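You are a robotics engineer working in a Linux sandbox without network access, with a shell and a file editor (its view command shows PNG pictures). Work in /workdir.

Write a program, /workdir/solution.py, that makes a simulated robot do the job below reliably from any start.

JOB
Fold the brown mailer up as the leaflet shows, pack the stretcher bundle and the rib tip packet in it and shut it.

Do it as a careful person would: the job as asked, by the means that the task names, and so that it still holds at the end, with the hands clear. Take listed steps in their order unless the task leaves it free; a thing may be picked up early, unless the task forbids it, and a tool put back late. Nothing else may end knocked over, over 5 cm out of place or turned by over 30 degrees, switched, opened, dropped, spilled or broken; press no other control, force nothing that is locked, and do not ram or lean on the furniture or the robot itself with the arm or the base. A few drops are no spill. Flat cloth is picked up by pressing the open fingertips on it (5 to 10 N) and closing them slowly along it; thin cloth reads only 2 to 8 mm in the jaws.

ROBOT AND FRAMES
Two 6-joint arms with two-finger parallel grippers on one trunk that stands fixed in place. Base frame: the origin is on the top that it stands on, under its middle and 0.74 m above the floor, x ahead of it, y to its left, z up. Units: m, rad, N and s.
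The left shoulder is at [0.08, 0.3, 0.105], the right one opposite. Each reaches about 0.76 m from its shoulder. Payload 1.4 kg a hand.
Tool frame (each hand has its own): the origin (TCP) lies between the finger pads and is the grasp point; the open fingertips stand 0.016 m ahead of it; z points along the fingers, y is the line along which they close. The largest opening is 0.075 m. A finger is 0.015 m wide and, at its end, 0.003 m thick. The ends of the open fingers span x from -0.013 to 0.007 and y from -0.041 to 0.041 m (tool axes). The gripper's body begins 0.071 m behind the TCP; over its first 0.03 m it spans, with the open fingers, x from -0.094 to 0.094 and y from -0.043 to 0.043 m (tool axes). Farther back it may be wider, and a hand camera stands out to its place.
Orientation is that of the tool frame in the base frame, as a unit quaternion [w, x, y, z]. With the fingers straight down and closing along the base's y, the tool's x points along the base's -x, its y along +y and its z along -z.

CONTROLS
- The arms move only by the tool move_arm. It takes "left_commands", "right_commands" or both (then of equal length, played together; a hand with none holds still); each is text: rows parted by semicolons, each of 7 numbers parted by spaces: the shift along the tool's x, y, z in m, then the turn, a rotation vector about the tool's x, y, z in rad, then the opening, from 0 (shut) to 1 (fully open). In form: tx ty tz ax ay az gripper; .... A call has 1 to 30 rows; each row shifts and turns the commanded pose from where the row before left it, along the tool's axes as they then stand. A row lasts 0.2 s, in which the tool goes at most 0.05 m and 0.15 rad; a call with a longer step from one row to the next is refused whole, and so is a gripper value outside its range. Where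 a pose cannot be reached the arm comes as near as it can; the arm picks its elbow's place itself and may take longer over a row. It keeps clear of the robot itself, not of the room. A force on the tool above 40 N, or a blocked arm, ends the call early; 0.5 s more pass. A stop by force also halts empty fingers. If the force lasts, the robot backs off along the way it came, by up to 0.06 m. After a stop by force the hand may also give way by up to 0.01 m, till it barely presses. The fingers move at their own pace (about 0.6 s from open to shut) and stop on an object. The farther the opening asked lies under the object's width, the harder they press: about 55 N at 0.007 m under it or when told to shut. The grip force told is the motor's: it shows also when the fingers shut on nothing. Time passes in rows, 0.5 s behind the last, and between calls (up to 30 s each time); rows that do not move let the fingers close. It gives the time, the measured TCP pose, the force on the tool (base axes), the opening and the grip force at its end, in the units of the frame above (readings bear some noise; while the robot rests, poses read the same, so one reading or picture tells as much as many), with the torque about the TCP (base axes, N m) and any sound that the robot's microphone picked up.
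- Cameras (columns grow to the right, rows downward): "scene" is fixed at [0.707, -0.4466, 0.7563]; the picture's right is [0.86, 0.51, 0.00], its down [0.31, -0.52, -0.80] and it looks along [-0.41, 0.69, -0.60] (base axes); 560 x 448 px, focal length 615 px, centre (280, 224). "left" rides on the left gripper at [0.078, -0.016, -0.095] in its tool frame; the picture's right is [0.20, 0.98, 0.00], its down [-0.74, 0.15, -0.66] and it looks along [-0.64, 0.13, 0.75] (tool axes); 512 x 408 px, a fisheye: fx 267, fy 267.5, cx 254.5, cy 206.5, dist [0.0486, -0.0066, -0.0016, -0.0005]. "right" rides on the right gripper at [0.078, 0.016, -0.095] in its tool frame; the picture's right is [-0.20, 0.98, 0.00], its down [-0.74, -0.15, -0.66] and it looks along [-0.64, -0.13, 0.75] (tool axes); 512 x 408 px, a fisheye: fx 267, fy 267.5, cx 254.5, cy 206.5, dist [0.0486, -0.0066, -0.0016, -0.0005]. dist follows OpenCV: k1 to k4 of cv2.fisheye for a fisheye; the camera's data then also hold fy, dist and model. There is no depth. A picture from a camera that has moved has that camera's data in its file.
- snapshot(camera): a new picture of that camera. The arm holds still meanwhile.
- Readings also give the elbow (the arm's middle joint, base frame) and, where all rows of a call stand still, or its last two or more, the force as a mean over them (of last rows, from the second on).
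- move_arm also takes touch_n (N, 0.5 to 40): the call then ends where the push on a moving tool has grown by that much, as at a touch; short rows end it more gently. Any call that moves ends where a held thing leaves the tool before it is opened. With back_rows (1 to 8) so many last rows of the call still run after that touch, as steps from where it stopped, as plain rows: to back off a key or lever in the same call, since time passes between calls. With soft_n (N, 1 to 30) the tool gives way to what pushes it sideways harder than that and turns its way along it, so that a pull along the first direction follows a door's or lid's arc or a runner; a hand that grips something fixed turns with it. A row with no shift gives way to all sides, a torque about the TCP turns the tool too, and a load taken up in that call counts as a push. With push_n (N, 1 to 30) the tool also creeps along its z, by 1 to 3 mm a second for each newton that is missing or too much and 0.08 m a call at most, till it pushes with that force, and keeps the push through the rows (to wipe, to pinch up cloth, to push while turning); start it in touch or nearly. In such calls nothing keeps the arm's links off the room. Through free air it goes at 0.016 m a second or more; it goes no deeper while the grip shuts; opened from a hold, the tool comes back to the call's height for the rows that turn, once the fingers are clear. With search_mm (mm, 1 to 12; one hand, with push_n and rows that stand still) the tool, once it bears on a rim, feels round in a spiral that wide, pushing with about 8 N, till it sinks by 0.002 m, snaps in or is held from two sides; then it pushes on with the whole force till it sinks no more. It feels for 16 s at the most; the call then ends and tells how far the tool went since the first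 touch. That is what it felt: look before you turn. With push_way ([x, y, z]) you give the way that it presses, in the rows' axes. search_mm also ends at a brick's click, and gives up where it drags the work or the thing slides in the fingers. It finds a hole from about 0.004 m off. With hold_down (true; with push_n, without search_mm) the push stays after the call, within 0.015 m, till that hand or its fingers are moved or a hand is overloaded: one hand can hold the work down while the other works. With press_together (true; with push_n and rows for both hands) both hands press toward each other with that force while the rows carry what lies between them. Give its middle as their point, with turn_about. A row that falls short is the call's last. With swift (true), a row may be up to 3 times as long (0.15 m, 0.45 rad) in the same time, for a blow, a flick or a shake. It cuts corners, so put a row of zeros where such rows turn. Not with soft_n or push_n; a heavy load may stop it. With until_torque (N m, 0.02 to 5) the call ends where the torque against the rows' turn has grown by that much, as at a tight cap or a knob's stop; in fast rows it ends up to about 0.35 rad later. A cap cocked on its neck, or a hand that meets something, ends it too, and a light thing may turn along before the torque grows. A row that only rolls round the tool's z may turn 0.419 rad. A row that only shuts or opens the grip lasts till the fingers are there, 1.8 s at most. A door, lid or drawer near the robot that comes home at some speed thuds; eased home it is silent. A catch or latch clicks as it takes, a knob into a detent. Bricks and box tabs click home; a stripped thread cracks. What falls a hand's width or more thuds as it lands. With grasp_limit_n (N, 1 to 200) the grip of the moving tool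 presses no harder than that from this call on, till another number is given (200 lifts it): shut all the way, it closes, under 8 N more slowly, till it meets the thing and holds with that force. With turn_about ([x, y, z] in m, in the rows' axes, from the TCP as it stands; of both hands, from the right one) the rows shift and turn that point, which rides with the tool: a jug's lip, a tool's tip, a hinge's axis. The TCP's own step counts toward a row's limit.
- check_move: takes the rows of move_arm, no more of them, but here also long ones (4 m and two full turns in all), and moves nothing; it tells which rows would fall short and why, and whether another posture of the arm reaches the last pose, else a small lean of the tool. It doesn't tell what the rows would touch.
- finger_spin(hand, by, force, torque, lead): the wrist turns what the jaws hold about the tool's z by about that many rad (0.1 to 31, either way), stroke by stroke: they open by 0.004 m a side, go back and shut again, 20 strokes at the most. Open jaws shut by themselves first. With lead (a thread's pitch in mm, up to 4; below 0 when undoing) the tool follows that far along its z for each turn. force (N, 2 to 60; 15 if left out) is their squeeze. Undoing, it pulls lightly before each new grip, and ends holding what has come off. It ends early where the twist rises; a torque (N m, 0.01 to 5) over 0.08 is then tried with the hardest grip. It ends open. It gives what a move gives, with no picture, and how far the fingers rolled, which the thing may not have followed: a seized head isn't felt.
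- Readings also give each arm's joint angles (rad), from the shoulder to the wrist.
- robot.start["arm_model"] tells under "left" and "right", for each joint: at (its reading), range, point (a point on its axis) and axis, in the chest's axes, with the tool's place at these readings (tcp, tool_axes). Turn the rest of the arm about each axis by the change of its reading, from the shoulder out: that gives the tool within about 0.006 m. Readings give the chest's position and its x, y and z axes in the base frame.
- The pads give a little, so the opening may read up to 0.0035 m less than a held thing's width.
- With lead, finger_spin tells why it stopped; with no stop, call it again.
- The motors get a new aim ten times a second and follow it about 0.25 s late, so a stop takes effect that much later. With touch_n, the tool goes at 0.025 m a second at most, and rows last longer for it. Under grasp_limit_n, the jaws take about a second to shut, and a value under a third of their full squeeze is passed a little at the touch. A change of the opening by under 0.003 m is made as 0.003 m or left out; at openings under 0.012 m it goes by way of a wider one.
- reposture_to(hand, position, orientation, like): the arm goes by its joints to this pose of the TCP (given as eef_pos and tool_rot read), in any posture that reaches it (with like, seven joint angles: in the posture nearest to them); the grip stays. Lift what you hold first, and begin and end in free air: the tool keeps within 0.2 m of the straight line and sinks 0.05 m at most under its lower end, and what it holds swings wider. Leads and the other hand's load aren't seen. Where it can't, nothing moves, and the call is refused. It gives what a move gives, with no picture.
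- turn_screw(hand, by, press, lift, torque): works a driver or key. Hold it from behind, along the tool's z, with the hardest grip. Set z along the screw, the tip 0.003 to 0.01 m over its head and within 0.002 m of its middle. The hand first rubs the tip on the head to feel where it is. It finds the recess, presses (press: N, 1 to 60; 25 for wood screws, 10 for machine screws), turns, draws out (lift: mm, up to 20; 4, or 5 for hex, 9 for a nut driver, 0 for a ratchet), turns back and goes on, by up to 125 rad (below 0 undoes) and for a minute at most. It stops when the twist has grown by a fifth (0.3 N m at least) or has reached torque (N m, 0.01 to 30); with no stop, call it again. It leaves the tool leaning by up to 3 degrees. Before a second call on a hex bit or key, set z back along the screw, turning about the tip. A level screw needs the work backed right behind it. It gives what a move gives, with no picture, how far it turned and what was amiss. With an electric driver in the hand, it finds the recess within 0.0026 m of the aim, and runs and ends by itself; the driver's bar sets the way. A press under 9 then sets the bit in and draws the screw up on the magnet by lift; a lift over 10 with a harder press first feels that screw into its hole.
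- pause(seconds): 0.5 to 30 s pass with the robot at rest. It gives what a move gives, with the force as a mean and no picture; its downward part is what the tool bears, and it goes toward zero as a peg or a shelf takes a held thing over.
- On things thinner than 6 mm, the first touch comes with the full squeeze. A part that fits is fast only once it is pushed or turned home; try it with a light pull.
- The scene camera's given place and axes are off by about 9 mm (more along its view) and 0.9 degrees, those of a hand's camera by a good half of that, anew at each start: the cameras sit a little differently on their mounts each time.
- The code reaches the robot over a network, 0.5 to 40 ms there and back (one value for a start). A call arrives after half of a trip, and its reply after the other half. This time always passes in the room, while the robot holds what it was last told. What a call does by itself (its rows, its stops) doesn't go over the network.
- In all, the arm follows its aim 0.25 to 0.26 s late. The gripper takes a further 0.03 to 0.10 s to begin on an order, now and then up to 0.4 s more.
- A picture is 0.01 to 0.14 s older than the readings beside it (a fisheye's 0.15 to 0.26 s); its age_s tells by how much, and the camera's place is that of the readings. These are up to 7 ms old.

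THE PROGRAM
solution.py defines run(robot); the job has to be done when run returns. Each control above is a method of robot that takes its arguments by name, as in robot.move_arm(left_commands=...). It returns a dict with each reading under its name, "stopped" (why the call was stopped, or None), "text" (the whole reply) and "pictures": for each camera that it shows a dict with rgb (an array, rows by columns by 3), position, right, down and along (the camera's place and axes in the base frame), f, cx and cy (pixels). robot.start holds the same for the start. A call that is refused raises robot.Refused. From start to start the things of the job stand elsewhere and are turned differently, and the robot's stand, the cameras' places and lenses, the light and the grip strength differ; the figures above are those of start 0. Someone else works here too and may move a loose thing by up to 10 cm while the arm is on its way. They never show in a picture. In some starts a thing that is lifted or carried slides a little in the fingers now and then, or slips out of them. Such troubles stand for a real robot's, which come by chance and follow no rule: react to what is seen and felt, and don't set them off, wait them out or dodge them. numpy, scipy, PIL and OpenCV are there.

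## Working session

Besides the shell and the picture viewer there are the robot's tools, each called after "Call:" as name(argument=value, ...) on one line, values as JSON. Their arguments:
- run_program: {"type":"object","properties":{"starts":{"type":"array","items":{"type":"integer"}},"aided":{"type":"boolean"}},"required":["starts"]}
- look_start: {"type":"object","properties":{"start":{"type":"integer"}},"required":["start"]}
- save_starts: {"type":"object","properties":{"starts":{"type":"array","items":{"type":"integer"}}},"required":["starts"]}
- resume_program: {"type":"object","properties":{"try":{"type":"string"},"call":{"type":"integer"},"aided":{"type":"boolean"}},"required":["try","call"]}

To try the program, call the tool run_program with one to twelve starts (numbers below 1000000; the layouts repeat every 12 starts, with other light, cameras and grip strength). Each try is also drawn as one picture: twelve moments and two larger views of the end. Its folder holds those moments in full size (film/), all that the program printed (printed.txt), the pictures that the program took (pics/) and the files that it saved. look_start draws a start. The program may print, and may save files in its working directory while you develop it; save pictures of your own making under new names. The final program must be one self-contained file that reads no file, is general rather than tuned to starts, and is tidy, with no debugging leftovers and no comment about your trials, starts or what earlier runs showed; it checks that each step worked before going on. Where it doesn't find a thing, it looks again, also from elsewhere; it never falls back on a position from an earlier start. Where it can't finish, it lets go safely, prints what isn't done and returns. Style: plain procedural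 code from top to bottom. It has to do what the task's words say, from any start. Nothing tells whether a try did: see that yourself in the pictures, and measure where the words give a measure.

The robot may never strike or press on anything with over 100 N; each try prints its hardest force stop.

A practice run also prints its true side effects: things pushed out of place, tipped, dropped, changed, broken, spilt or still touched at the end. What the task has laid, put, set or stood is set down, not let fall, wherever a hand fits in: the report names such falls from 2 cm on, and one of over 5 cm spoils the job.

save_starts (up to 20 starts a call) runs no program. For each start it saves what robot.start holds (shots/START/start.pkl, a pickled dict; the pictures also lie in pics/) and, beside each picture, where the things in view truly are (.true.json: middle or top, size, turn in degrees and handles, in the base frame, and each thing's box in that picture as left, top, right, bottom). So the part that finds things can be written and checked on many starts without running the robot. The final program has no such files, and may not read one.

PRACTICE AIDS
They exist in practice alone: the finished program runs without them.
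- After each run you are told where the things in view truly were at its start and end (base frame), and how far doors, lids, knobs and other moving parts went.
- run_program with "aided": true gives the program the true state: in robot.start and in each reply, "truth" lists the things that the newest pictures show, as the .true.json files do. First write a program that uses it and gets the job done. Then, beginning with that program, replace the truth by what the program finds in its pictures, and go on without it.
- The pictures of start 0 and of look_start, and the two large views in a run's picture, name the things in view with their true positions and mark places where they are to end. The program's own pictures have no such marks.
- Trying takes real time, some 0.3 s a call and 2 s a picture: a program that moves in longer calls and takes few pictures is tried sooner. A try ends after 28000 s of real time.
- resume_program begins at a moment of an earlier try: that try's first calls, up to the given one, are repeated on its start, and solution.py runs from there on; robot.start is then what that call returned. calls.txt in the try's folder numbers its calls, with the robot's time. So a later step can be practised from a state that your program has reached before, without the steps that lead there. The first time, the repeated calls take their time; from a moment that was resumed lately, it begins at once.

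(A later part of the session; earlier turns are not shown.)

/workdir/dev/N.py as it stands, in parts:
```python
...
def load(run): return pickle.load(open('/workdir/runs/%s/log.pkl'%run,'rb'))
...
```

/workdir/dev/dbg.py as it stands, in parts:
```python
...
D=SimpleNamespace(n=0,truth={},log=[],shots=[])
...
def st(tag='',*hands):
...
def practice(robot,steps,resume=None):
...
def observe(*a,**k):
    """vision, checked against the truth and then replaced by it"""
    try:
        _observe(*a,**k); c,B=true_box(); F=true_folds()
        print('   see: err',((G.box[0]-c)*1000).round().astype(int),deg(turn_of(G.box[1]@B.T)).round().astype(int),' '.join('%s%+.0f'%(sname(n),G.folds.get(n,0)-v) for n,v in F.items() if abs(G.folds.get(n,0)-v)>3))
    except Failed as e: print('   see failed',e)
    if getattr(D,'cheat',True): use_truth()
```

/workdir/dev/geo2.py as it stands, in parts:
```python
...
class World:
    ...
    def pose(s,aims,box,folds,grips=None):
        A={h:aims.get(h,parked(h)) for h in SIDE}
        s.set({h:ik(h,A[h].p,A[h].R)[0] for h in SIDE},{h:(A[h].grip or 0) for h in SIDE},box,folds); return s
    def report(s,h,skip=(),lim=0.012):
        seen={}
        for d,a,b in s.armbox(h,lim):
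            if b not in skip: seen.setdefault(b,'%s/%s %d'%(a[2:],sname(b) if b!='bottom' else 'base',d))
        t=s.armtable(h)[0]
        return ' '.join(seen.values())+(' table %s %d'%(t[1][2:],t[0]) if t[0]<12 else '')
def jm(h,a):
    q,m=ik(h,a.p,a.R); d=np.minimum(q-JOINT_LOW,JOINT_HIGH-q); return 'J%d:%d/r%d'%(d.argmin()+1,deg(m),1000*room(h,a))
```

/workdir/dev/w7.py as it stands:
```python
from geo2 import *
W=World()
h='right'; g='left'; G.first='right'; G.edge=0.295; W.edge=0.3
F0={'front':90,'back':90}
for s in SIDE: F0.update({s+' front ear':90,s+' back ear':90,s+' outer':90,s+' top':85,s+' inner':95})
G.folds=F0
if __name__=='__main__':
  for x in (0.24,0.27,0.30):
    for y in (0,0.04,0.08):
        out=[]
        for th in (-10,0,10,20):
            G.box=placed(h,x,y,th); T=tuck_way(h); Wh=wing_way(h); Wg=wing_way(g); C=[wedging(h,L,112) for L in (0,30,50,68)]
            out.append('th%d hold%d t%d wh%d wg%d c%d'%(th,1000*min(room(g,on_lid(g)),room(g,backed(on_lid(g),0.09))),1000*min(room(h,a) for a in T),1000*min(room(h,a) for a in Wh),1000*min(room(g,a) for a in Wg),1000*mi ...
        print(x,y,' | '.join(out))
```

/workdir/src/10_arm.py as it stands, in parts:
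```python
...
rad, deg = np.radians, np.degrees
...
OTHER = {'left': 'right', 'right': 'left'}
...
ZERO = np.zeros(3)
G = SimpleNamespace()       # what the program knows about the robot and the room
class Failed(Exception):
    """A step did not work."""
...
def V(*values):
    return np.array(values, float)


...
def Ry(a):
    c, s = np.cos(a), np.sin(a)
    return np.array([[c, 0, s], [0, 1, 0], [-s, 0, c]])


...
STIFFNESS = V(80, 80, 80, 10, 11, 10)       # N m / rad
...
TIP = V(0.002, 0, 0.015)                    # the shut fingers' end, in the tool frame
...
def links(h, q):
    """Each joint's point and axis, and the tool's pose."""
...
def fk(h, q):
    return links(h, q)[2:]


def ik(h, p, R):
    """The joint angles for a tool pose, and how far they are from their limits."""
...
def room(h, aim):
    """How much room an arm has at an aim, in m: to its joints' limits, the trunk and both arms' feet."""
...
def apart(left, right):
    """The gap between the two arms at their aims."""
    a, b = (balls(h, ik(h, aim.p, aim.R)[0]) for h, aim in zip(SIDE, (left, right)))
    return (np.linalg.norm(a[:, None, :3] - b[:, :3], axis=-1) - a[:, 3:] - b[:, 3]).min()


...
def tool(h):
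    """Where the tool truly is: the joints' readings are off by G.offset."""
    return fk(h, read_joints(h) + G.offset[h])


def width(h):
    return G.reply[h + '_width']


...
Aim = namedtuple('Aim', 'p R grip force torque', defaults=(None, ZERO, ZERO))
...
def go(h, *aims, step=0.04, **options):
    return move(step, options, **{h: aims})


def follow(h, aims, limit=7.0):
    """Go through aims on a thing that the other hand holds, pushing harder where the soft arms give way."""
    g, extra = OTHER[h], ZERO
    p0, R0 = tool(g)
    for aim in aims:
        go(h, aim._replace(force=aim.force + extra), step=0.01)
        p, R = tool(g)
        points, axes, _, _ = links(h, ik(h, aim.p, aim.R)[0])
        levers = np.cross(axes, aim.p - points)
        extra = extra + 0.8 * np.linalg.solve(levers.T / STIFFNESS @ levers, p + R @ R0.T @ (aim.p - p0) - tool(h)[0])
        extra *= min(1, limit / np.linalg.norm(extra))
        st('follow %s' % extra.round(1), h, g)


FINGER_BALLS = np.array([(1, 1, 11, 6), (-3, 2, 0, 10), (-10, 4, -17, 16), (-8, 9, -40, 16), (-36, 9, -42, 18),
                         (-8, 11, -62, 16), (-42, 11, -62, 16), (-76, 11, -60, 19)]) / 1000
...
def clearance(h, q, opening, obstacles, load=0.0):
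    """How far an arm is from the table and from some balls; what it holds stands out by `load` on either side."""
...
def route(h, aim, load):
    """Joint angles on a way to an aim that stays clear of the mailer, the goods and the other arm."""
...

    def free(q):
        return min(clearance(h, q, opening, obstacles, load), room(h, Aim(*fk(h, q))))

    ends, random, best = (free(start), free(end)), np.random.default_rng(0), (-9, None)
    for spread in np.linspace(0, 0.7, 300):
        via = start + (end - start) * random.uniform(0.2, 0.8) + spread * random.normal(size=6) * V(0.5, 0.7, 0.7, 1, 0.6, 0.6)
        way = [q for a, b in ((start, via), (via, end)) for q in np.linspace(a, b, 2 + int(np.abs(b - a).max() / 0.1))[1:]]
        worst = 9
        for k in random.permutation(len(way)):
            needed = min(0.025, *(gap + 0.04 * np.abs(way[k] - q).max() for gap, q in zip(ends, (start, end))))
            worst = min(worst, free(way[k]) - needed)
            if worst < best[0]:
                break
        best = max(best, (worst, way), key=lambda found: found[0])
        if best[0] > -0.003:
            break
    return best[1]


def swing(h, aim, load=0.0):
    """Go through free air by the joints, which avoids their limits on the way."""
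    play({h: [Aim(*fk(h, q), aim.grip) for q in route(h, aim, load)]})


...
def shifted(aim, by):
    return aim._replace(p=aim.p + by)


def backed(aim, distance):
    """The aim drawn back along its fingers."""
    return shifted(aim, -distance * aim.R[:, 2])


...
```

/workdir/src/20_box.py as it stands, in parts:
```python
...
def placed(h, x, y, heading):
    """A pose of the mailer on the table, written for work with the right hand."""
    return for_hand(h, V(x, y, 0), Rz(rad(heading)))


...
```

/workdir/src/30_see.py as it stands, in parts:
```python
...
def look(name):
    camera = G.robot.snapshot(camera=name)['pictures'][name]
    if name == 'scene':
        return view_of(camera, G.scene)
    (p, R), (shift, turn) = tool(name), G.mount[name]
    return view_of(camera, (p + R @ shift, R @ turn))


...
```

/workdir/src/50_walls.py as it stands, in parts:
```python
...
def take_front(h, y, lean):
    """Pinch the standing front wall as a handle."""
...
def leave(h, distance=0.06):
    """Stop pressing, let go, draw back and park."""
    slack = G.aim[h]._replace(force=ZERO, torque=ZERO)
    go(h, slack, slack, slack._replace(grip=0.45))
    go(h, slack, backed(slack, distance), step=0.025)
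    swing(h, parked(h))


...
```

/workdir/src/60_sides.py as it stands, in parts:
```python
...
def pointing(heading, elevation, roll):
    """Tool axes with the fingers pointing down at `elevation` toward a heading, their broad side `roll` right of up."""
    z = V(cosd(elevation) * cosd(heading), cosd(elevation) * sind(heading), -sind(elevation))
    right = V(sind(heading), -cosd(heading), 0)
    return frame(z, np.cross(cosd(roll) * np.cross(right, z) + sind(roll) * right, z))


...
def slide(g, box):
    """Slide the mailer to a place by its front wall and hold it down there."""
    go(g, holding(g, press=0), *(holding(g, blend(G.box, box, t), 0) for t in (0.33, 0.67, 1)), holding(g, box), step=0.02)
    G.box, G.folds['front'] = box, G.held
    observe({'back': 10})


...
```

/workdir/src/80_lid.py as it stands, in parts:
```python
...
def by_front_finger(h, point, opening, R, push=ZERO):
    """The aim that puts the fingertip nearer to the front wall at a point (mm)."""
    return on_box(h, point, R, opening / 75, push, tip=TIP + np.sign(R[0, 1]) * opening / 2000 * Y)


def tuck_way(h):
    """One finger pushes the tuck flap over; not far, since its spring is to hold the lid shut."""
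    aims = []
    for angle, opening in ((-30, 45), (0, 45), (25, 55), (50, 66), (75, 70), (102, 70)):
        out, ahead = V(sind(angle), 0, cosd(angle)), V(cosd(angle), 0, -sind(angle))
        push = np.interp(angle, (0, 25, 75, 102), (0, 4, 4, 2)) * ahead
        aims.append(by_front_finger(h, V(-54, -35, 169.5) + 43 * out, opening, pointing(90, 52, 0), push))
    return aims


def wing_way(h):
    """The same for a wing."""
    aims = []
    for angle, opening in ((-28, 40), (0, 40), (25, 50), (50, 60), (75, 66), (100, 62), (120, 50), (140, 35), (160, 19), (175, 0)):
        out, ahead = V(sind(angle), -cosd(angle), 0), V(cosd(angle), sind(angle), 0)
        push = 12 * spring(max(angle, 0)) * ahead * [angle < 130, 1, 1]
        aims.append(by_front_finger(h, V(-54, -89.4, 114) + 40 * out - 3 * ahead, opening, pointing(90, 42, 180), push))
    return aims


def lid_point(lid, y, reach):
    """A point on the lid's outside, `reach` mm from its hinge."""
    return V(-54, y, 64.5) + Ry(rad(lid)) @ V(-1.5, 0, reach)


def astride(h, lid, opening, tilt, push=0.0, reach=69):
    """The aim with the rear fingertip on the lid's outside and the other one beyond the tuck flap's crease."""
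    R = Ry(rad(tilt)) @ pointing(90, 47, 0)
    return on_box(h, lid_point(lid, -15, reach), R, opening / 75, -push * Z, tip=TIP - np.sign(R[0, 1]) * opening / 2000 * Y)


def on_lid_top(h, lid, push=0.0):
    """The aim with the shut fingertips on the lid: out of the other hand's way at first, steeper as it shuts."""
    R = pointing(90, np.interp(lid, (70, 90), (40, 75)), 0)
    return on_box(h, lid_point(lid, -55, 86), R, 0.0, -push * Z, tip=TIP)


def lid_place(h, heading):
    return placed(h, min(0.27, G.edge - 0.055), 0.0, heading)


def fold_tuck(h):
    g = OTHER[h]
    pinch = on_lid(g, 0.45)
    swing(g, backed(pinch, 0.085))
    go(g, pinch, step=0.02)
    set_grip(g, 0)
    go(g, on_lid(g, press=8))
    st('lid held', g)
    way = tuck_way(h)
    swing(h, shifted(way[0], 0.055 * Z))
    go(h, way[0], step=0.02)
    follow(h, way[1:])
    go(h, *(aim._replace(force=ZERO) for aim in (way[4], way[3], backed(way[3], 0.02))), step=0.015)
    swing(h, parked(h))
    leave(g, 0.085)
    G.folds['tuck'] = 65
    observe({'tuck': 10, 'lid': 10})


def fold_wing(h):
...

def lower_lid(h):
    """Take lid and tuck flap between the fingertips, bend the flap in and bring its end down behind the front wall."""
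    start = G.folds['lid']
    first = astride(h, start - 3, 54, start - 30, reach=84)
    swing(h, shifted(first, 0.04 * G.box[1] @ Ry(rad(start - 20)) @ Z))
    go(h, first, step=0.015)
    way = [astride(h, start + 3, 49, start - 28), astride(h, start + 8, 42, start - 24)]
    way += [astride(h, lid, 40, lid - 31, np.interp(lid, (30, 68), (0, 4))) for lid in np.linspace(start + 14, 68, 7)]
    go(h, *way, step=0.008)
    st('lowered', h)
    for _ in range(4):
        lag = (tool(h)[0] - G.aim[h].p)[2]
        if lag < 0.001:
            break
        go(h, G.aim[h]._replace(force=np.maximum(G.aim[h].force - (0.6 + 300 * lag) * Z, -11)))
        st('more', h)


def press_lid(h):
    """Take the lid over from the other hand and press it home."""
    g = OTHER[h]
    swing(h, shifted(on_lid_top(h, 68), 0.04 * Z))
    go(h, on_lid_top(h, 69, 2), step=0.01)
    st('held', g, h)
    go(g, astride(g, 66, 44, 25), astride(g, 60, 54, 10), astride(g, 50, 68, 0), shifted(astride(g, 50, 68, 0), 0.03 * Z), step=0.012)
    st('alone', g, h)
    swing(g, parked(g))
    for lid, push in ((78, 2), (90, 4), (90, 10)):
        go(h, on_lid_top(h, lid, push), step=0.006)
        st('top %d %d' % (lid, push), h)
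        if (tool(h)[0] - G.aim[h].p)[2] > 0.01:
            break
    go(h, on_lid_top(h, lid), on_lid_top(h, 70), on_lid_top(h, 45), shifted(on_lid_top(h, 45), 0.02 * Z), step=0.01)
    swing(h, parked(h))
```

Call:
resume_program(try="064_start5", call=359, aided=true)

```text
start 5: the program ran to its end; ended at 729 s after 12 calls; force stops 0; side effects: spares box lid is still touched; picture: runs/065_start5/film.png
truly, at the start (base frame, m): brown mailer middle [0.166, 0.118, 0.002], turned 87.0 degrees; stretcher bundle middle [0.071, 0.634, 0.018], turned 77.0 degrees; brown mailer inside top [0.162, 0.118, 0.003], turned 87.0 degrees; rib tip packet middle [0.034, 0.496, 0.019], turned -12.0 degrees; brown mailer right front ear middle [0.258, 0.234, 0.002], turned to -0.0 degrees (shut 90.0, open 0.0); brown mailer right inner wall middle [0.178, 0.319, 0.002], turned to 0.0 degrees (shut 90.0, open 0.0); brown mailer right wall top middle [0.176, 0.285, 0.002], turned to 0.0 degrees (shut 90.0, open 0.0); brown mailer right outer wall middle [0.174, 0.25, 0.002], turned to -0.0 degrees (shut 90.0, open 0.0); brown mailer front wall middle [0.251, 0.113, 0.002], turned to 0.0 degrees (shut 90.0, open 0.0); brown mailer right back ear middle [0.09, 0.244, 0.002], turned to 0.0 degrees (shut 90.0, open 0.0); brown mailer left inner wall middle [0.154, -0.084, 0.002], turned to 0.0 degrees (shut 90.0, open 0.0); brown mailer left front ear middle [0.243, -0.008, 0.002], turned to -0.0 degrees (shut 90.0, open 0.0); brown mailer left wall top middle [0.156, -0.049, 0.002], turned to 0.0 degrees (shut 90.0, open 0.0); brown mailer back wall middle [0.081, 0.123, 0.002], turned to -0.0 degrees (shut 90.0, open 0.0); brown mailer left outer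 wall middle [0.158, -0.015, 0.002], turned to -0.0 degrees (shut 90.0, open 0.0); brown mailer right lid wing middle [0.004, 0.24, 0.002], turned to 0.0 degrees (shut 90.0, open 0.0)
truly, at the end (base frame, m): brown mailer middle [0.282, -0.017, 0.004], turned 88.0 degrees; stretcher bundle middle [0.301, -0.012, 0.013], turned -93.0 degrees; brown mailer inside top [0.278, -0.017, 0.006], turned 88.0 degrees; rib tip packet middle [0.256, 0.011, 0.018], turned 87.0 degrees; brown mailer lid middle [0.253, -0.016, 0.123], turned to 10.0 degrees (shut 90.0, open 0.0); brown mailer tuck flap middle [0.294, -0.017, 0.185], turned to 45.7 degrees (shut 90.0, open 0.0); brown mailer left lid wing middle [0.272, -0.107, 0.116], turned to 88.1 degrees (shut 90.0, open 0.0); brown mailer back wall middle [0.233, -0.015, 0.042], turned to 91.2 degrees (shut 90.0, open 0.0); brown mailer left wall top middle [0.286, -0.115, 0.068], turned to 81.4 degrees (shut 90.0, open 0.0); brown mailer right lid wing middle [0.279, 0.073, 0.115], turned to 88.2 degrees (shut 90.0, open 0.0); brown mailer left back ear middle [0.253, -0.114, 0.037], turned to 89.5 degrees (shut 90.0, open 0.0); brown mailer left inner wall middle [0.283, -0.111, 0.037], turned to 97.9 degrees (shut 90.0, open 0.0); brown mailer left outer wall middle [0.282, -0.118, 0.036], turned to 89.6 degrees (shut 90.0, open 0.0); brown mailer right wall top middle [0.293, 0.08, 0.066], turned to 91.6 degrees (shut 90.0, open 0.0); brown mailer front wall middle [0.339, -0.019, 0.029], turned to 90.7 degrees (shut 90.0, open 0.0); brown mailer right inner wall middle [0.29, 0.076, 0.035], turned to 87.7 degrees (shut 90.0, open 0.0)
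truly, parts that move: brown mailer right front ear turns from 90 (shut) to 0 (open) degrees: -0 at the start, -0 to -0 on the way, -0 at the end; brown mailer right inner wall turns from 90 (shut) to 0 (open) degrees: 0 at the start, 0 to 87.7 on the way, 87.7 at the end; brown mailer right wall top turns from 90 (shut) to 0 (open) degrees: 0 at the start, 0 to 92.3 on the way, 91.6 at the end; brown mailer right outer wall turns from 90 (shut) to 0 (open) degrees: -0 at the start, -0 to 89.6 on the way, 89.6 at the end; brown mailer front wall turns from 90 (shut) to 0 (open) degrees: 0 at the start, 0 to 91.2 on the way, 90.7 at the end; brown mailer right back ear turns from 90 (shut) to 0 (open) degrees: 0 at the start, 0 to 0 on the way, 0 at the end; brown mailer left inner wall turns from 90 (shut) to 0 (open) degrees: 0 at the start, 0 to 97.9 on the way, 97.9 at the end; brown mailer left front ear turns from 90 (shut) to 0 (open) degrees: -0 at the start, -0 to -0 on the way, -0 at the end
360 above box 242,-7,0 th -12 |fw=91 bw=90 lt=46 Llw=88 Rlw=88 | r tip [-49 -12 202] err [1 3 3] 0deg w53.6
362 half box 242,-7,0 th -12 |fw=91 bw=90 lt=50 Llw=88 Rlw=88 | r tip [-45 -13 184] err [-2  2  3] 1deg w53.6
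363 first box 242,-7,0 th -12 |fw=91 bw=90 l=5 lt=62 Llw=88 Rlw=88 | r tip [-32 -12 172] err [ 4  3 10] 3deg w53.9
365 w box 242,-7,0 th -12 |fw=91 bw=91 l=9 lt=64 Llw=88 Rlw=88 | r tip [-33  -8 165] err [ 2  6 13] 3deg w49.0
366 w box 242,-7,0 th -12 |fw=91 bw=91 l=12 lt=63 Llw=88 Rlw=88 | r tip [-34  -5 163] err [ 3 10 17] 4deg w44.1
367 w box 242,-7,0 th -12 |fw=91 bw=91 l=13 lt=58 Llw=88 Rlw=88 | r tip [-36  -3 162] err [ 3 11 18] 4deg w40.3
368 w box 243,-7,0 th -12 |fw=91 bw=91 l=17 lt=48 Llw=88 Rlw=88 | r tip [-37  -7 156] err [ 2  8 12] 3deg w40.3
369 w box 270,-14,0 th -3 |fw=91 bw=91 l=10 lt=46 Llw=88 Rlw=88 | r tip [-58  -9 131] err [-2 -4 -9] 2deg w39.9
370 w box 271,-14,3 th -2 pitch 7 roll -0 |fw=91 bw=91 l=10 lt=46 Llw=88 Rlw=88 | r tip [-61 -12 116] err [-2 -5 -9] 1deg w39.9
371 == lid done box 271,-14,3 th -2 pitch 7 roll -0 |fw=91 bw=91 l=10 lt=46 Llw=88 Rlw=88
```

```bash
cd /workdir && python3 - <<'E'
p='src/80_lid.py'; s=open(p).read()
a=s.index('def lower_lid'); b=s.index('def press_lid')
s=s[:a]+'''def on_tuck(h, lid, tuck, opening):
    """The aim with one fingertip on the tuck flap and the other one behind the lid."""
    point = lid_point(lid, -15, 105) + Ry(rad(lid)) @ (1.5 * X + Ry(rad(tuck)) @ V(-2, 0, 36))
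    return by_front_finger(h, point, opening, Ry(rad(lid - 31)) @ pointing(90, 47, 0))


def bear_down(h, limit):
    """Push harder until the soft arm has come down to its aim."""
    for _ in range(4):
        lag = (tool(h)[0] - G.aim[h].p)[2]
        if lag < 0.0015:
            break
        go(h, G.aim[h]._replace(force=np.maximum(G.aim[h].force - (0.6 + 300 * lag) * Z, -limit)))
        st('more', h)


def lower_lid(h):
    """Take lid and tuck flap between the fingertips, bend the flap in and bring its end down behind the front wall."""
    start = G.folds['lid']
    way = [on_tuck(h, start, *step) for step in ((15, 54), (40, 54), (55, 54), (70, 54), (85, 54), (100, 52), (110, 47), (118, 41))]
    swing(h, backed(way[0], 0.025))
    for aim in way:
        go(h, aim, step=0.008)
        st('arc', h)
    bear_down(h, 6)
    push = -G.aim[h].force[2]
    for lid in np.linspace(start + 8, 68, 7):
        go(h, astride(h, lid, 40, lid - 31, np.interp(lid, (start, start + 15, 68), (push, 1, 4))), step=0.008)
        st('lowered', h)
    bear_down(h, 11)


'''+s[b:]
open(p,'w').write(s)
E
cat > dev/x1.py <<'E'
def lid():
    lower_lid('right'); look('scene')
def press(): press_lid('left'); G.reply=G.robot.pause(seconds=3); look('scene'); st('end')
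def run(robot): practice(robot,[lid,press],'064_start5/s359')
D.quiet=['right','left']
E
dev/mk dev/x1.py
```

```text
(no output)
```

Call:
resume_program(try="064_start5", call=359, aided=true)

```text
start 5: the program ran to its end; ended at 786 s after 30 calls; force stops 0; side effects: none; picture: runs/066_start5/film.png
truly, at the start (base frame, m): brown mailer middle [0.166, 0.118, 0.002], turned 87.0 degrees; stretcher bundle middle [0.071, 0.634, 0.018], turned 77.0 degrees; brown mailer inside top [0.162, 0.118, 0.003], turned 87.0 degrees; rib tip packet middle [0.034, 0.496, 0.019], turned -12.0 degrees; brown mailer right front ear middle [0.258, 0.234, 0.002], turned to -0.0 degrees (shut 90.0, open 0.0); brown mailer right inner wall middle [0.178, 0.319, 0.002], turned to 0.0 degrees (shut 90.0, open 0.0); brown mailer right wall top middle [0.176, 0.285, 0.002], turned to 0.0 degrees (shut 90.0, open 0.0); brown mailer right outer wall middle [0.174, 0.25, 0.002], turned to -0.0 degrees (shut 90.0, open 0.0); brown mailer front wall middle [0.251, 0.113, 0.002], turned to 0.0 degrees (shut 90.0, open 0.0); brown mailer right back ear middle [0.09, 0.244, 0.002], turned to 0.0 degrees (shut 90.0, open 0.0); brown mailer left inner wall middle [0.154, -0.084, 0.002], turned to 0.0 degrees (shut 90.0, open 0.0); brown mailer left front ear middle [0.243, -0.008, 0.002], turned to -0.0 degrees (shut 90.0, open 0.0); brown mailer left wall top middle [0.156, -0.049, 0.002], turned to 0.0 degrees (shut 90.0, open 0.0); brown mailer back wall middle [0.081, 0.123, 0.002], turned to -0.0 degrees (shut 90.0, open 0.0); brown mailer left outer wall middle [0.158, -0.015, 0.002], turned to -0.0 degrees (shut 90.0, open 0.0); brown mailer right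 lid wing middle [0.004, 0.24, 0.002], turned to 0.0 degrees (shut 90.0, open 0.0)
truly, at the end (base frame, m): brown mailer middle [0.251, -0.009, 0.002], turned 80.0 degrees; stretcher bundle middle [0.257, -0.003, 0.012], turned -102.0 degrees; rib tip packet middle [0.227, 0.023, 0.013], turned 80.0 degrees; goods board middle [0.059, 0.59, 0.005], turned -15.0 degrees; brown mailer left wall top middle [0.235, -0.105, 0.065], turned to 81.4 degrees (shut 90.0, open 0.0); brown mailer left outer wall middle [0.234, -0.108, 0.033], turned to 89.6 degrees (shut 90.0, open 0.0); brown mailer right lid wing middle [0.237, 0.085, 0.117], turned to 88.5 degrees (shut 90.0, open 0.0); brown mailer left lid wing middle [0.206, -0.093, 0.117], turned to 88.1 degrees (shut 90.0, open 0.0); brown mailer right wall top middle [0.268, 0.088, 0.064], turned to 91.6 degrees (shut 90.0, open 0.0); brown mailer right outer wall middle [0.268, 0.091, 0.033], turned to 89.6 degrees (shut 90.0, open 0.0); brown mailer right inner wall middle [0.267, 0.084, 0.033], turned to 87.8 degrees (shut 90.0, open 0.0)
truly, parts that move: brown mailer right front ear turns from 90 (shut) to 0 (open) degrees: -0 at the start, -0 to -0 on the way, -0 at the end; brown mailer right inner wall turns from 90 (shut) to 0 (open) degrees: 0 at the start, 0 to 87.8 on the way, 87.8 at the end; brown mailer right wall top turns from 90 (shut) to 0 (open) degrees: 0 at the start, 0 to 91.6 on the way, 91.6 at the end; brown mailer right outer wall turns from 90 (shut) to 0 (open) degrees: -0 at the start, -0 to 89.6 on the way, 89.6 at the end; brown mailer front wall turns from 90 (shut) to 0 (open) degrees: 0 at the start, 0 to 91 on the way, 90.3 at the end; brown mailer right back ear turns from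 90 (shut) to 0 (open) degrees: 0 at the start, 0 to 0 on the way, 0 at the end; brown mailer left inner wall turns from 90 (shut) to 0 (open) degrees: 0 at the start, 0 to 0 on the way, 0 at the end; brown mailer left front ear turns from 90 (shut) to 0 (open) degrees: -0 at the start, -0 to -0 on the way, -0 at the end
2 pitch -28 roll 0 |fw=91 bw=89 l=-2 lt=44 Llw=88 Rlw=88 | r tip [ 38 -14 143] err [1 1 0] 1deg w53.6
365 arc box 233,-4,27 th -11 pitch -28 roll -0 |fw=91 bw=89 l=-2 lt=44 Llw=88 Rlw=88 | r tip [ 38 -14 134] err [1 2 1] 0deg w53.6
366 arc box 233,-4,28 th -11 pitch -29 roll -0 |fw=91 bw=89 l=-2 lt=44 Llw=88 Rlw=88 | r tip [ 38 -14 124] err [2 1 1] 1deg w53.6
367 arc box 233,-4,27 th -11 pitch -29 roll -0 |fw=91 bw=89 l=-2 lt=44 Llw=88 Rlw=88 | r tip [ 35 -14 122] err [2 1 2] 0deg w46.5
368 arc box 234,-4,27 th -12 pitch -28 roll 0 |fw=91 bw=89 l=-2 lt=43 Llw=88 Rlw=88 | r tip [ 31 -15 119] err [1 1 2] 0deg w40.6
369 more box 233,-4,27 th -11 pitch -29 roll -0 |fw=91 bw=89 l=-2 lt=43 Llw=88 Rlw=88 | r tip [ 31 -17 115] err [-1 -1 -2] 1deg w40.6
370 lowered box 236,-5,23 th -11 pitch -24 roll -0 |fw=91 bw=89 l=-2 lt=41 Llw=88 Rlw=88 | r tip [ 26 -20 111] err [-3 -4 -6] 1deg w40.6
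371 lowered box 239,-6,15 th -11 pitch -16 roll -0 |fw=91 bw=89 l=-3 lt=40 Llw=88 Rlw=88 | r tip [ 21 -20 111] err [-2 -5 -8] 2deg w40.6
372 lowered box 240,-6,9 th -12 pitch -9 roll 0 |fw=91 bw=89 l=-3 lt=39 Llw=88 Rlw=88 | r tip [ 15 -21 107] err [ -3  -5 -10] 2deg w40.6
373 lowered box 240,-6,0 th -12 |fw=91 bw=89 l=-3 lt=38 Llw=88 Rlw=88 | r tip [  9 -23 106] err [ -2  -7 -11] 2deg w40.6
374 lowered box 240,-6,0 th -12 |fw=91 bw=89 lt=38 Llw=88 Rlw=88 | r tip [ 15 -24  94] err [ -2  -8 -12] 3deg w40.6
375 lowered box 240,-6,0 th -12 |fw=91 bw=89 lt=38 Llw=88 Rlw=88 | r tip [ 24 -24  80] err [  0  -8 -13] 3deg w40.6
376 lowered box 240,-6,0 th -12 |fw=91 bw=89 lt=38 Llw=88 Rlw=88 | r tip [ 27 -23  68] err [  0  -7 -11] 3deg w40.6
377 == lid done box 240,-6,0 th -12 |fw=91 bw=89 lt=38 Llw=88 Rlw=88
379 held box 240,-6,0 th -12 |fw=90 bw=89 lt=38 Llw=88 Rlw=88 | r tip [ 28 -23  68] err [  0  -7 -11] 3deg w40.6 | l tip [25 57 94] err [-3  3 -3] 1deg w0.0
380 alone box 242,-7,0 th -11 |fw=90 bw=89 l=-3 lt=36 Llw=88 Rlw=88 | r tip [ 33 -17 132] err [ 2 -1 -8] 1deg w67.5 | l tip [24 57 94] err [-3  2 -3] 1deg w0.0
382 top 78 2 box 242,-7,0 th -11 |fw=90 bw=89 lt=36 Llw=88 Rlw=88 | l tip [26 60 78] err [-5  5 -5] 1deg w0.0
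383 top 90 4 box 242,-7,0 th -11 |fw=90 bw=89 l=3 lt=36 Llw=109 Rlw=88 | l tip [32 59 62] err [ 0  4 -4] 1deg w0.0
384 top 90 10 box 241,-6,0 th -10 |fw=90 bw=89 l=5 lt=36 Llw=110 Rlw=88 | l tip [34 58 59] err [-1  4 -7] 1deg w0.0
389 end box 240,-6,0 th -10 |fw=90? bw=90? lt=36? Llw=88 Rlw=88
389 == press done box 240,-6,0 th -10 |fw=90? bw=90? lt=36? Llw=88 Rlw=88
```

```bash
cd /workdir && head -5 runs/066_start5/printed.txt | cut -c1-170; cd dev; python3 - <<'E'
from w7 import *
s=pickle.load(open('/workdir/runs/064_start5/s359.pkl','rb')); G.__dict__.update(s); G.aim={h:Aim(*a) for h,a in G.aim.items()}; G.goods={}
print(G.folds['lid'],G.folds['tuck'])
h='right'
way = [on_tuck(h, 0, *step) for step in ((15, 54), (40, 54), (55, 54), (70, 54), (85, 54), (100, 52), (110, 47), (118, 41))]
c,B=G.box
for a in way[:3]+way[-1:]:
    print([(1000*B.T@(a.p+a.R@(TIP+s*a.grip*0.0375*Y)-c)).round() for s in (1,-1)], jm(h,a))
for q in route(h,backed(way[0],0.025),0)[::2]:
    a=Aim(*fk(h,q),0.72); print([(1000*B.T@(a.p+a.R@(TIP+s*a.grip*0.0375*Y)-c)).round() for s in (1,-1)],W.pose({h:a},G.box,G.folds).report(h))
E
```

```text
361 arc box 234,-5,27 th -12 pitch -28 roll 0 |fw=91 bw=89 l=-2 lt=45 Llw=88 Rlw=88 | r tip [ 28 -14 180] err [3 0 6] 1deg w53.6
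362 arc box 233,-4,27 th -11 pitch -29 roll -0 |fw=91 bw=89 l=-2 lt=46 Llw=88 Rlw=88 | r tip [ 39 -14 160] err [1 1 0] 0deg w53.6
363 arc box 234,-4,27 th -11 pitch -28 roll -0 |fw=91 bw=89 l=-2 lt=45 Llw=88 Rlw=88 | r tip [ 38 -15 152] err [0 1 0] 0deg w53.6
364 arc box 234,-5,27 th -12 pitch -28 roll 0 |fw=91 bw=89 l=-2 lt=44 Llw=88 Rlw=88 | r tip [ 38 -14 143] err [1 1 0] 1deg w53.6
365 arc box 233,-4,27 th -11 pitch -28 roll -0 |fw=91 bw=89 l=-2 lt=44 Llw=88 Rlw=88 | r tip [ 38 -14 134] err [1 2 1] 0deg w53.6
-0.7 45.6
[array([-93., -15., 177.]), array([-47., -15., 205.])] J4:48/r-10
[array([-79., -15., 171.]), array([-32., -15., 198.])] J4:50/r6
[array([-72., -15., 164.]), array([-26., -15., 192.])] J4:52/r14
[array([-56., -15., 133.]), array([-21., -15., 154.])] J3:44/r26
[array([ 131., -461.,  118.]), array([ 106., -509.,  120.])] 
[array([ 154., -422.,  125.]), array([ 139., -474.,  130.])] 
[array([ 171., -379.,  134.]), array([ 166., -433.,  141.])] 
[array([ 181., -333.,  143.]), array([ 186., -386.,  153.])] 
[array([ 184., -284.,  153.]), array([ 197., -335.,  166.])] 
[array([ 178., -235.,  165.]), array([ 199., -282.,  180.])] 
[array([ 163., -187.,  177.]), array([ 191., -229.,  195.])] 
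[array([ 140., -141.,  191.]), array([ 173., -179.,  211.])] 
[array([ 108., -100.,  205.]), array([ 146., -132.,  227.])] 
[array([ 69., -65., 219.]), array([111., -91., 243.])] 
[array([ 21., -45., 213.]), array([ 65., -63., 238.])] 
[array([-29., -33., 205.]), array([ 17., -44., 232.])] f0+/lt 1
[array([-78., -30., 197.]), array([-32., -34., 224.])] 
```

```bash
cd /workdir && python3 - <<'E'
p='src/10_arm.py'; s=open(p).read()
a=s.index("    def free(q):"); b=s.index("def swing(")
s=s[:a]+'''    def free(q):
        return V(clearance(h, q, opening, obstacles, load), room(h, Aim(*fk(h, q))))

    ends, random, best = (free(start), free(end)), np.random.default_rng(0), (-9, None)
    for spread in np.linspace(0, 0.6, 600):
        shares, noise = np.sort(random.uniform(0.1, 0.9, (2, 1)), 0), random.normal(size=6) + random.normal(size=(2, 6)) / 2
        corners = [start, *(start + (end - start) * shares + spread * noise * V(0.5, 0.7, 0.7, 1, 0.6, 0.6)), end]
        way = [q for a, b in zip(corners, corners[1:]) for q in np.linspace(a, b, 2 + int(np.abs(b - a).max() / 0.05))[1:]]
        worst = 9
        for k in random.permutation(len(way)):
            needed = np.minimum(*(gap + 0.05 * np.abs(way[k] - q).max() for gap, q in zip(ends, (start, end))))
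            worst = min(worst, (free(way[k]) - np.minimum(needed, 0.025)).min())
            if worst < best[0]:
                break
        best = max(best, (worst, way), key=lambda found: found[0])
        if best[0] > -0.003:
            break
    if best[0] < -0.004: print('   tight route', h, round(1000 * best[0]), (1000 * np.array(ends)).round().tolist())
    return best[1][::-2][::-1]


'''+s[b:]
open(p,'w').write(s)
p='src/80_lid.py'; s=open(p).read()
s=s.replace("""((15, 54), (40, 54), (55, 54), (70, 54), (85, 54), (100, 52), (110, 47), (118, 41))]
    swing(h, backed(way[0], 0.025))""","""((40, 54), (55, 54), (70, 54), (85, 54), (100, 52), (110, 47), (118, 41))]
    swing(h, shifted(way[0], 0.035 * Z))""")
open(p,'w').write(s)
E
cd dev; python3 - <<'E'
from w7 import *
import time
s=pickle.load(open('/workdir/runs/064_start5/s359.pkl','rb')); G.__dict__.update(s); G.aim={h:Aim(*a) for h,a in G.aim.items()}; G.goods={}
h='right'; c,B=G.box
t=time.time(); R=route(h,shifted(on_tuck(h,0,40,54),0.035*Z),0); print(time.time()-t,len(R))
for q in R[-6:]:
    a=Aim(*fk(h,q),0.72); print([(1000*B.T@(a.p+a.R@(TIP+s*a.grip*0.0375*Y)-c)).round() for s in (1,-1)],W.pose({h:a},G.box,G.folds).report(h,lim=0.03),jm(h,a))
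for x in (0.23,0.25,0.27):
  for y in (0,0.03):
    out=[]
    for th in (-25,-13,0,10):
        G.box=placed(h,x,y,th)
        A=[shifted(on_tuck(h,0,40,54),0.035*Z),on_tuck(h,0,40,54),on_tuck(h,0,118,41),astride(h,68,40,37),astride(h,50,68,0)]; g='left'
        out.append('th%d %s g%d ap%d'%(th,[round(1000*room(h,a)) for a in A],1000*min(room(g,on_lid_top(g,l)) for l in (45,68,90)),1000*min(apart(on_lid_top(g,68),a) for a in A[3:])))
    print(x,y,' | '.join(out))
E
```

```text
0.983041524887085 27
[array([-38.,  88., 359.]), array([ 13.,  73., 373.])]  J2:70/r38
[array([-49.,  75., 323.]), array([  1.,  62., 339.])]  J4:65/r37
[array([-60.,  57., 288.]), array([-10.,  47., 307.])]  J4:59/r36
[array([-69.,  36., 257.]), array([-20.,  28., 279.])]  J4:54/r34
[array([-75.,  12., 229.]), array([-27.,   8., 254.])]  J4:48/r20
[array([-79., -15., 206.]), array([-32., -15., 233.])] f0-/lt 23 J4:43/r6
0.23 0 th-25 [-27, -27, -11, 83, 59] g105 ap24 | th-13 [-13, -13, 8, 108, 77] g89 ap24 | th0 [4, 4, 7, 125, 103] g41 ap24 | th10 [-15, -15, -7, 58, 128] g13 ap24
0.23 0.03 th-25 [-28, -28, -12, 105, 83] g77 ap24 | th-13 [-16, -16, 3, 127, 98] g81 ap24 | th0 [13, 13, 32, 145, 123] g29 ap24 | th10 [14, 14, 21, 72, 147] g-3 ap24
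0.25 0 th-25 [-4, -4, 13, 98, 73] g93 ap24 | th-13 [11, 11, 31, 124, 92] g109 ap24 | th0 [7, 7, 12, 107, 120] g59 ap24 | th10 [-9, -9, 1, 39, 145] g29 ap24
0.25 0.03 th-25 [-8, -8, 8, 119, 95] g67 ap24 | th-13 [8, 8, 27, 142, 112] g102 ap24 | th0 [36, 36, 41, 126, 138] g48 ap24 | th10 [20, 20, 28, 51, 162] g15 ap24
0.27 0 th-25 [19, 19, 35, 114, 87] g81 ap24 | th-13 [35, 35, 43, 141, 107] g117 ap24 | th0 [13, 13, 19, 89, 136] g78 ap24 | th10 [0, 0, 11, 18, 162] g46 ap24
0.27 0.03 th-25 [12, 12, 28, 133, 108] g56 ap24 | th-13 [31, 31, 48, 156, 127] g118 ap24 | th0 [41, 41, 47, 106, 154] g68 ap24 | th10 [27, 27, 37, 28, 179] g33 ap24
```

```bash
cd /workdir && dev/mk dev/x1.py
```

```text
(no output)
```

Call:
resume_program(try="064_start5", call=359, aided=true)

```text
start 5: the program ran to its end; ended at 786 s after 30 calls; force stops 0; side effects: spares box on the floor; spares tips on the floor; picture: runs/067_start5/film.png
truly, at the start (base frame, m): brown mailer middle [0.166, 0.118, 0.002], turned 87.0 degrees; stretcher bundle middle [0.071, 0.634, 0.018], turned 77.0 degrees; brown mailer inside top [0.162, 0.118, 0.003], turned 87.0 degrees; rib tip packet middle [0.034, 0.496, 0.019], turned -12.0 degrees; brown mailer right front ear middle [0.258, 0.234, 0.002], turned to -0.0 degrees (shut 90.0, open 0.0); brown mailer right inner wall middle [0.178, 0.319, 0.002], turned to 0.0 degrees (shut 90.0, open 0.0); brown mailer right wall top middle [0.176, 0.285, 0.002], turned to 0.0 degrees (shut 90.0, open 0.0); brown mailer right outer wall middle [0.174, 0.25, 0.002], turned to -0.0 degrees (shut 90.0, open 0.0); brown mailer front wall middle [0.251, 0.113, 0.002], turned to 0.0 degrees (shut 90.0, open 0.0); brown mailer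 right back ear middle [0.09, 0.244, 0.002], turned to 0.0 degrees (shut 90.0, open 0.0); brown mailer left inner wall middle [0.154, -0.084, 0.002], turned to 0.0 degrees (shut 90.0, open 0.0); brown mailer left front ear middle [0.243, -0.008, 0.002], turned to -0.0 degrees (shut 90.0, open 0.0); brown mailer left wall top middle [0.156, -0.049, 0.002], turned to 0.0 degrees (shut 90.0, open 0.0); brown mailer back wall middle [0.081, 0.123, 0.002], turned to -0.0 degrees (shut 90.0, open 0.0); brown mailer left outer wall middle [0.158, -0.015, 0.002], turned to -0.0 degrees (shut 90.0, open 0.0); brown mailer right lid wing middle [0.004, 0.24, 0.002], turned to 0.0 degrees (shut 90.0, open 0.0)
truly, at the end (base frame, m): rib tip packet middle [0.651, 0.096, -0.73], turned 160.0 degrees; goods board middle [0.059, 0.59, 0.005], turned -15.0 degrees
truly, parts that move: brown mailer right front ear turns from 90 (shut) to 0 (open) degrees: -0 at the start, -0 to -0 on the way, -0 at the end; brown mailer right inner wall turns from 90 (shut) to 0 (open) degrees: 0 at the start, 0 to 87.8 on the way, 87.8 at the end; brown mailer right wall top turns from 90 (shut) to 0 (open) degrees: 0 at the start, 0 to 91.6 on the way, 91.6 at the end; brown mailer right outer wall turns from 90 (shut) to 0 (open) degrees: -0 at the start, -0 to 89.6 on the way, 89.6 at the end; brown mailer front wall turns from 90 (shut) to 0 (open) degrees: 0 at the start, 0 to 91.1 on the way, 90.6 at the end; brown mailer right back ear turns from 90 (shut) to 0 (open) degrees: 0 at the start, 0 to 0 on the way, 0 at the end; brown mailer left inner wall turns from 90 (shut) to 0 (open) degrees: 0 at the start, 0 to 0 on the way, 0 at the end; brown mailer left front ear turns from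 90 (shut) to 0 (open) degrees: -0 at the start, -0 to -0 on the way, -0 at the end
 Llw=88 Rlw=88 | r tip [-44 -13 176] err [1 2 6] 1deg w53.6
364 arc box 242,-7,0 th -12 |fw=91 bw=90 l=5 lt=59 Llw=88 Rlw=88 | r tip [-40 -12 171] err [ 3  3 10] 2deg w53.9
365 arc box 242,-7,0 th -12 |fw=91 bw=91 l=8 lt=59 Llw=88 Rlw=88 | r tip [-39  -9 165] err [ 2  6 12] 2deg w50.8
366 arc box 242,-7,0 th -12 |fw=91 bw=91 l=11 lt=55 Llw=88 Rlw=88 | r tip [-41  -6 162] err [ 0  9 14] 3deg w46.9
367 arc box 242,-7,0 th -12 |fw=91 bw=91 l=12 lt=50 Llw=88 Rlw=88 | r tip [-41  -4 161] err [-1 10 16] 4deg w40.9
368 more box 260,-14,0 th -7 |fw=91 bw=91 l=4 lt=46 Llw=88 Rlw=88 | r tip [-65 -18 128] err [ -5 -11 -16] 4deg w40.9
369 lowered box 269,-15,0 th -3 pitch 2 roll 0 |fw=91 bw=91 l=3 lt=46 Llw=88 Rlw=88 | r tip [-67 -15 120] err [ -5 -11 -19] 4deg w40.9
370 lowered box 271,-14,4 th -2 pitch 9 roll -1 |fw=91 bw=91 l=3 lt=46 Llw=88 Rlw=88 | r tip [-67 -12 115] err [-1 -4 -8] 2deg w40.9
371 lowered box 282,-15,3 th 2 pitch 10 roll 1 |fw=91 bw=91 l=3 lt=46 Llw=88 Rlw=88 | r tip [-69  -8 106] err [-2 -4 -9] 2deg w40.9
372 lowered box 286,-15,3 th 5 pitch 15 roll 1 |fw=91 bw=91 l=2 lt=46 Llw=88 Rlw=88 | r tip [-71  -8  89] err [ -2  -5 -11] 2deg w40.9
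  ! 373 heard thud, thud
373 lowered box 305,10,0 th -1 |fw=91? bw=91? l=2? lt=46? Llw=88? Rlw=88? | r tip [-53 -43  95] err [ -3  -7 -11] 3deg w40.9
374 lowered box 305,10,0 th -1 |fw=91? bw=91? l=2? lt=46? Llw=88? Rlw=88? | r tip [-47 -45  80] err [ -2  -8 -13] 3deg w40.9
375 lowered box 305,10,0 th -1 |fw=91? bw=91? l=2? lt=46? Llw=88? Rlw=88? | r tip [-39 -45  65] err [  1  -7 -14] 3deg w40.9
376 == lid done box 305,10,0 th -1 |fw=91? bw=91? l=2? lt=46? Llw=88? Rlw=88?
379 held box 305,10,0 th -1 |fw=91? bw=91? l=2? lt=46? Llw=88? Rlw=88? | r tip [-39 -45  65] err [  2  -7 -14] 3deg w40.9 | l tip [-27  35  93] err [ 0  3 -3] 1deg w0.0
380 alone box 305,10,0 th -1 |fw=91? bw=91? l=2? lt=46? Llw=88? Rlw=88? | r tip [-34 -40 132] err [ 1 -1 -8] 1deg w67.9 | l tip [-28  34  93] err [-1  3 -4] 1deg w0.0
382 top 78 2 box 305,10,0 th -1 |fw=91? bw=91? l=2? lt=46? Llw=88? Rlw=88? | l tip [-27  36  78] err [-3  6 -5] 1deg w0.0
383 top 90 4 box 305,10,0 th -1 |fw=91? bw=91? l=2? lt=46? Llw=88? Rlw=88? | l tip [-24  34  58] err [-3  4 -8] 1deg w0.0
384 top 90 10 box 305,10,0 th -1 |fw=91? bw=91? l=2? lt=46? Llw=88? Rlw=88? | l tip [-27  37  50] err [ -5   7 -16] 3deg w0.0
389 end box 305,10,0 th -1 |fw=91? bw=91? l=2? lt=46? Llw=88? Rlw=88?
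389 == press done box 305,10,0 th -1 |fw=91? bw=91? l=2? lt=46? Llw=88? Rlw=88?
```

```bash
cd /workdir && head -9 $(ls -d runs/*_start5 | tail -1)/printed.txt | cut -c1-170
```

```text
361 arc box 242,-7,0 th -12 |fw=91 bw=90 lt=46 Llw=88 Rlw=88 | r tip [-57 -15 184] err [ 0  0 -1] 1deg w53.6
362 arc box 242,-7,0 th -12 |fw=91 bw=90 l=2 lt=46 Llw=88 Rlw=88 | r tip [-49 -14 180] err [1 1 2] 1deg w53.6
363 arc box 242,-7,0 th -12 |fw=91 bw=90 l=3 lt=51 Llw=88 Rlw=88 | r tip [-44 -13 176] err [1 2 6] 1deg w53.6
364 arc box 242,-7,0 th -12 |fw=91 bw=90 l=5 lt=59 Llw=88 Rlw=88 | r tip [-40 -12 171] err [ 3  3 10] 2deg w53.9
365 arc box 242,-7,0 th -12 |fw=91 bw=91 l=8 lt=59 Llw=88 Rlw=88 | r tip [-39  -9 165] err [ 2  6 12] 2deg w50.8
366 arc box 242,-7,0 th -12 |fw=91 bw=91 l=11 lt=55 Llw=88 Rlw=88 | r tip [-41  -6 162] err [ 0  9 14] 3deg w46.9
367 arc box 242,-7,0 th -12 |fw=91 bw=91 l=12 lt=50 Llw=88 Rlw=88 | r tip [-41  -4 161] err [-1 10 16] 4deg w40.9
368 more box 260,-14,0 th -7 |fw=91 bw=91 l=4 lt=46 Llw=88 Rlw=88 | r tip [-65 -18 128] err [ -5 -11 -16] 4deg w40.9
369 lowered box 269,-15,0 th -3 pitch 2 roll 0 |fw=91 bw=91 l=3 lt=46 Llw=88 Rlw=88 | r tip [-67 -15 120] err [ -5 -11 -19] 4deg w40.9
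```

```bash
cd /workdir
python3 - <<'E'
p='src/10_arm.py'; s=open(p).read()
a=s.index("def follow("); b=s.index("FINGER_BALLS")
s=s[:a]+'''def follow(h, aims, enough, limit=7.0):
    """Go through aims on a thing that the other hand holds, pushing harder where the soft arms give way.

    Ends as soon as the tool's pose on that thing is `enough`, and tells whether it came so far."""
    g, extra = OTHER[h], ZERO
    p0, R0 = tool(g)
    for aim in aims:
        go(h, aim._replace(force=aim.force + extra), step=0.01)
        st('follow %s' % extra.round(1), h, g)
        (p, R), (held, turn) = tool(h), tool(g)
        p, R = p0 + R0 @ turn.T @ (p - held), R0 @ turn.T @ R
        if enough(p, R):
            return True
        points, axes, _, _ = links(h, ik(h, aim.p, aim.R)[0])
        levers = np.cross(axes, aim.p - points)
        extra = extra + 0.8 * np.linalg.solve(levers.T / STIFFNESS @ levers, aim.p - p)
        extra *= min(1, limit / np.linalg.norm(extra))
    return False


'''+s[b:]
open(p,'w').write(s)
p='src/80_lid.py'; s=open(p).read()
s=s.replace("((-30, 45), (0, 45), (25, 55), (50, 66), (75, 70), (102, 70)):","((-30, 45), (0, 45), (25, 55), (50, 66), (75, 70), *((a, 70) for a in range(96, 145, 8))):")
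s=s.replace("(0, 25, 75, 102), (0, 4, 4, 2)","(0, 25, 75, 102), (0, 5, 4, 4)")
s=s.replace('''def wing_way(h):''','''def tuck_angle(h, p, R):
    """How far round the tuck flap's crease the front fingertip of a tool pose is, with the lid upright."""
    c, B = G.box
    x, _, z = B.T @ (p + R @ (TIP + np.sign(B[:, 0] @ R[:, 1]) * width(h) / 2 * Y) - c) - V(-0.054, 0, 0.1695)
    print('   tuck angle %.0f r %.0f' % (deg(np.arctan2(x, z)) + 3, 1000 * np.hypot(x, z)))
    return deg(np.arctan2(x, z)) + 3


def wing_way(h):''')
s=s.replace("    follow(h, way[1:])\n","    follow(h, way[1:], lambda p, R: tuck_angle(h, p, R) > 114)\n")
s=s.replace("for aim in (way[4], way[3], backed(way[3], 0.02))","for aim in (way[6], way[4], way[3], way[2], backed(way[2], 0.02))")
a=s.index('def on_tuck'); b=s.index('def press_lid')
s=s[:a]+'''def on_tuck(h, lid, tuck, opening, radius=43, tilt=-31):
    """The aim with one fingertip on the tuck flap, against its spring, and the other one behind the lid."""
    R = Ry(rad(lid + tuck))
    point = lid_point(lid, -15, 105) + 1.5 * Ry(rad(lid)) @ X + R @ V(-2, 0, radius)
    push = np.interp(tuck, (65, 115), (0, 4)) * np.interp(lid, (10, 40), (1, 0.5)) * R @ X
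    return by_front_finger(h, point, opening, Ry(rad(lid + tilt)) @ pointing(90, 47, 0), push)


def bear_down(h, limit):
    """Push harder until the soft arm has come down to its aim."""
    for _ in range(4):
        lag = (tool(h)[0] - G.aim[h].p)[2]
        if lag < 0.0015:
            break
        go(h, G.aim[h]._replace(force=np.maximum(G.aim[h].force - (0.6 + 300 * lag) * Z, -limit)))
        st('more', h)


def lower_lid(h):
    """Take lid and tuck flap between the fingertips, bend the flap in and bring its end down behind the front wall."""
    way = [on_tuck(h, *step) for step in ((0, 50, 60, 47), (1, 65, 60, 47), (2, 80, 60, 46), (3, 92, 60, 45), (2, 104, 56, 44), (2, 115, 48, 43))]
    swing(h, shifted(way[0], 0.03 * Z))
    for aim in way:
        go(h, aim, step=0.008)
        st('arc', h); tuck_angle(h, *tool(h))
    if tuck_angle(h, *tool(h)) < 100:
        raise Failed('the tuck flap did not come round')
    for lid in np.linspace(8, 67, 7):
        go(h, shifted(on_tuck(h, lid, 115, 48), ZERO), step=0.008)
        st('lowered', h)
    bear_down(h, 11)


'''+s[b:]
s=s.replace("astride(g, 66, 44, 25), astride(g, 60, 54, 10), astride(g, 50, 68, 0), shifted(astride(g, 50, 68, 0), 0.03 * Z)","astride(g, 65, 51, 25), astride(g, 59, 58, 10), astride(g, 48, 72, 0), shifted(astride(g, 48, 72, 0), 0.03 * Z)").replace("push=0.0, reach=69","push=0.0, reach=63")
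s=s.replace("""def lid_place(h, heading):
    return placed(h, min(0.27, G.edge - 0.055), 0.0, heading)""","""def lid_place(h, heading, y=0.0):
    return placed(h, min(0.27, G.edge - 0.055), y, heading)""")
open(p,'w').write(s)
E
cat > dev/x1.py <<'E'
def tuck(): fold_tuck('right')
def wing(h):
    g=OTHER[h]; G.held=90
    take_front(g,-50,35); slide(g,lid_place(h,20)); fold_wing(h)
    if h=='right': slide(g,lid_place(h,-2,0.035))
    leave(g); observe()
def wing1(): wing('left')
def wing2(): wing('right')
def lid():
    lower_lid('right'); look('scene')
def press(): press_lid('left'); G.reply=G.robot.pause(seconds=3); look('scene'); st('end')
def run(robot): practice(robot,[tuck,wing1,wing2,lid,press],'063_start5/s303')
D.quiet=['right','left']
E
dev/mk dev/x1.py
```

```text
(no output)
```

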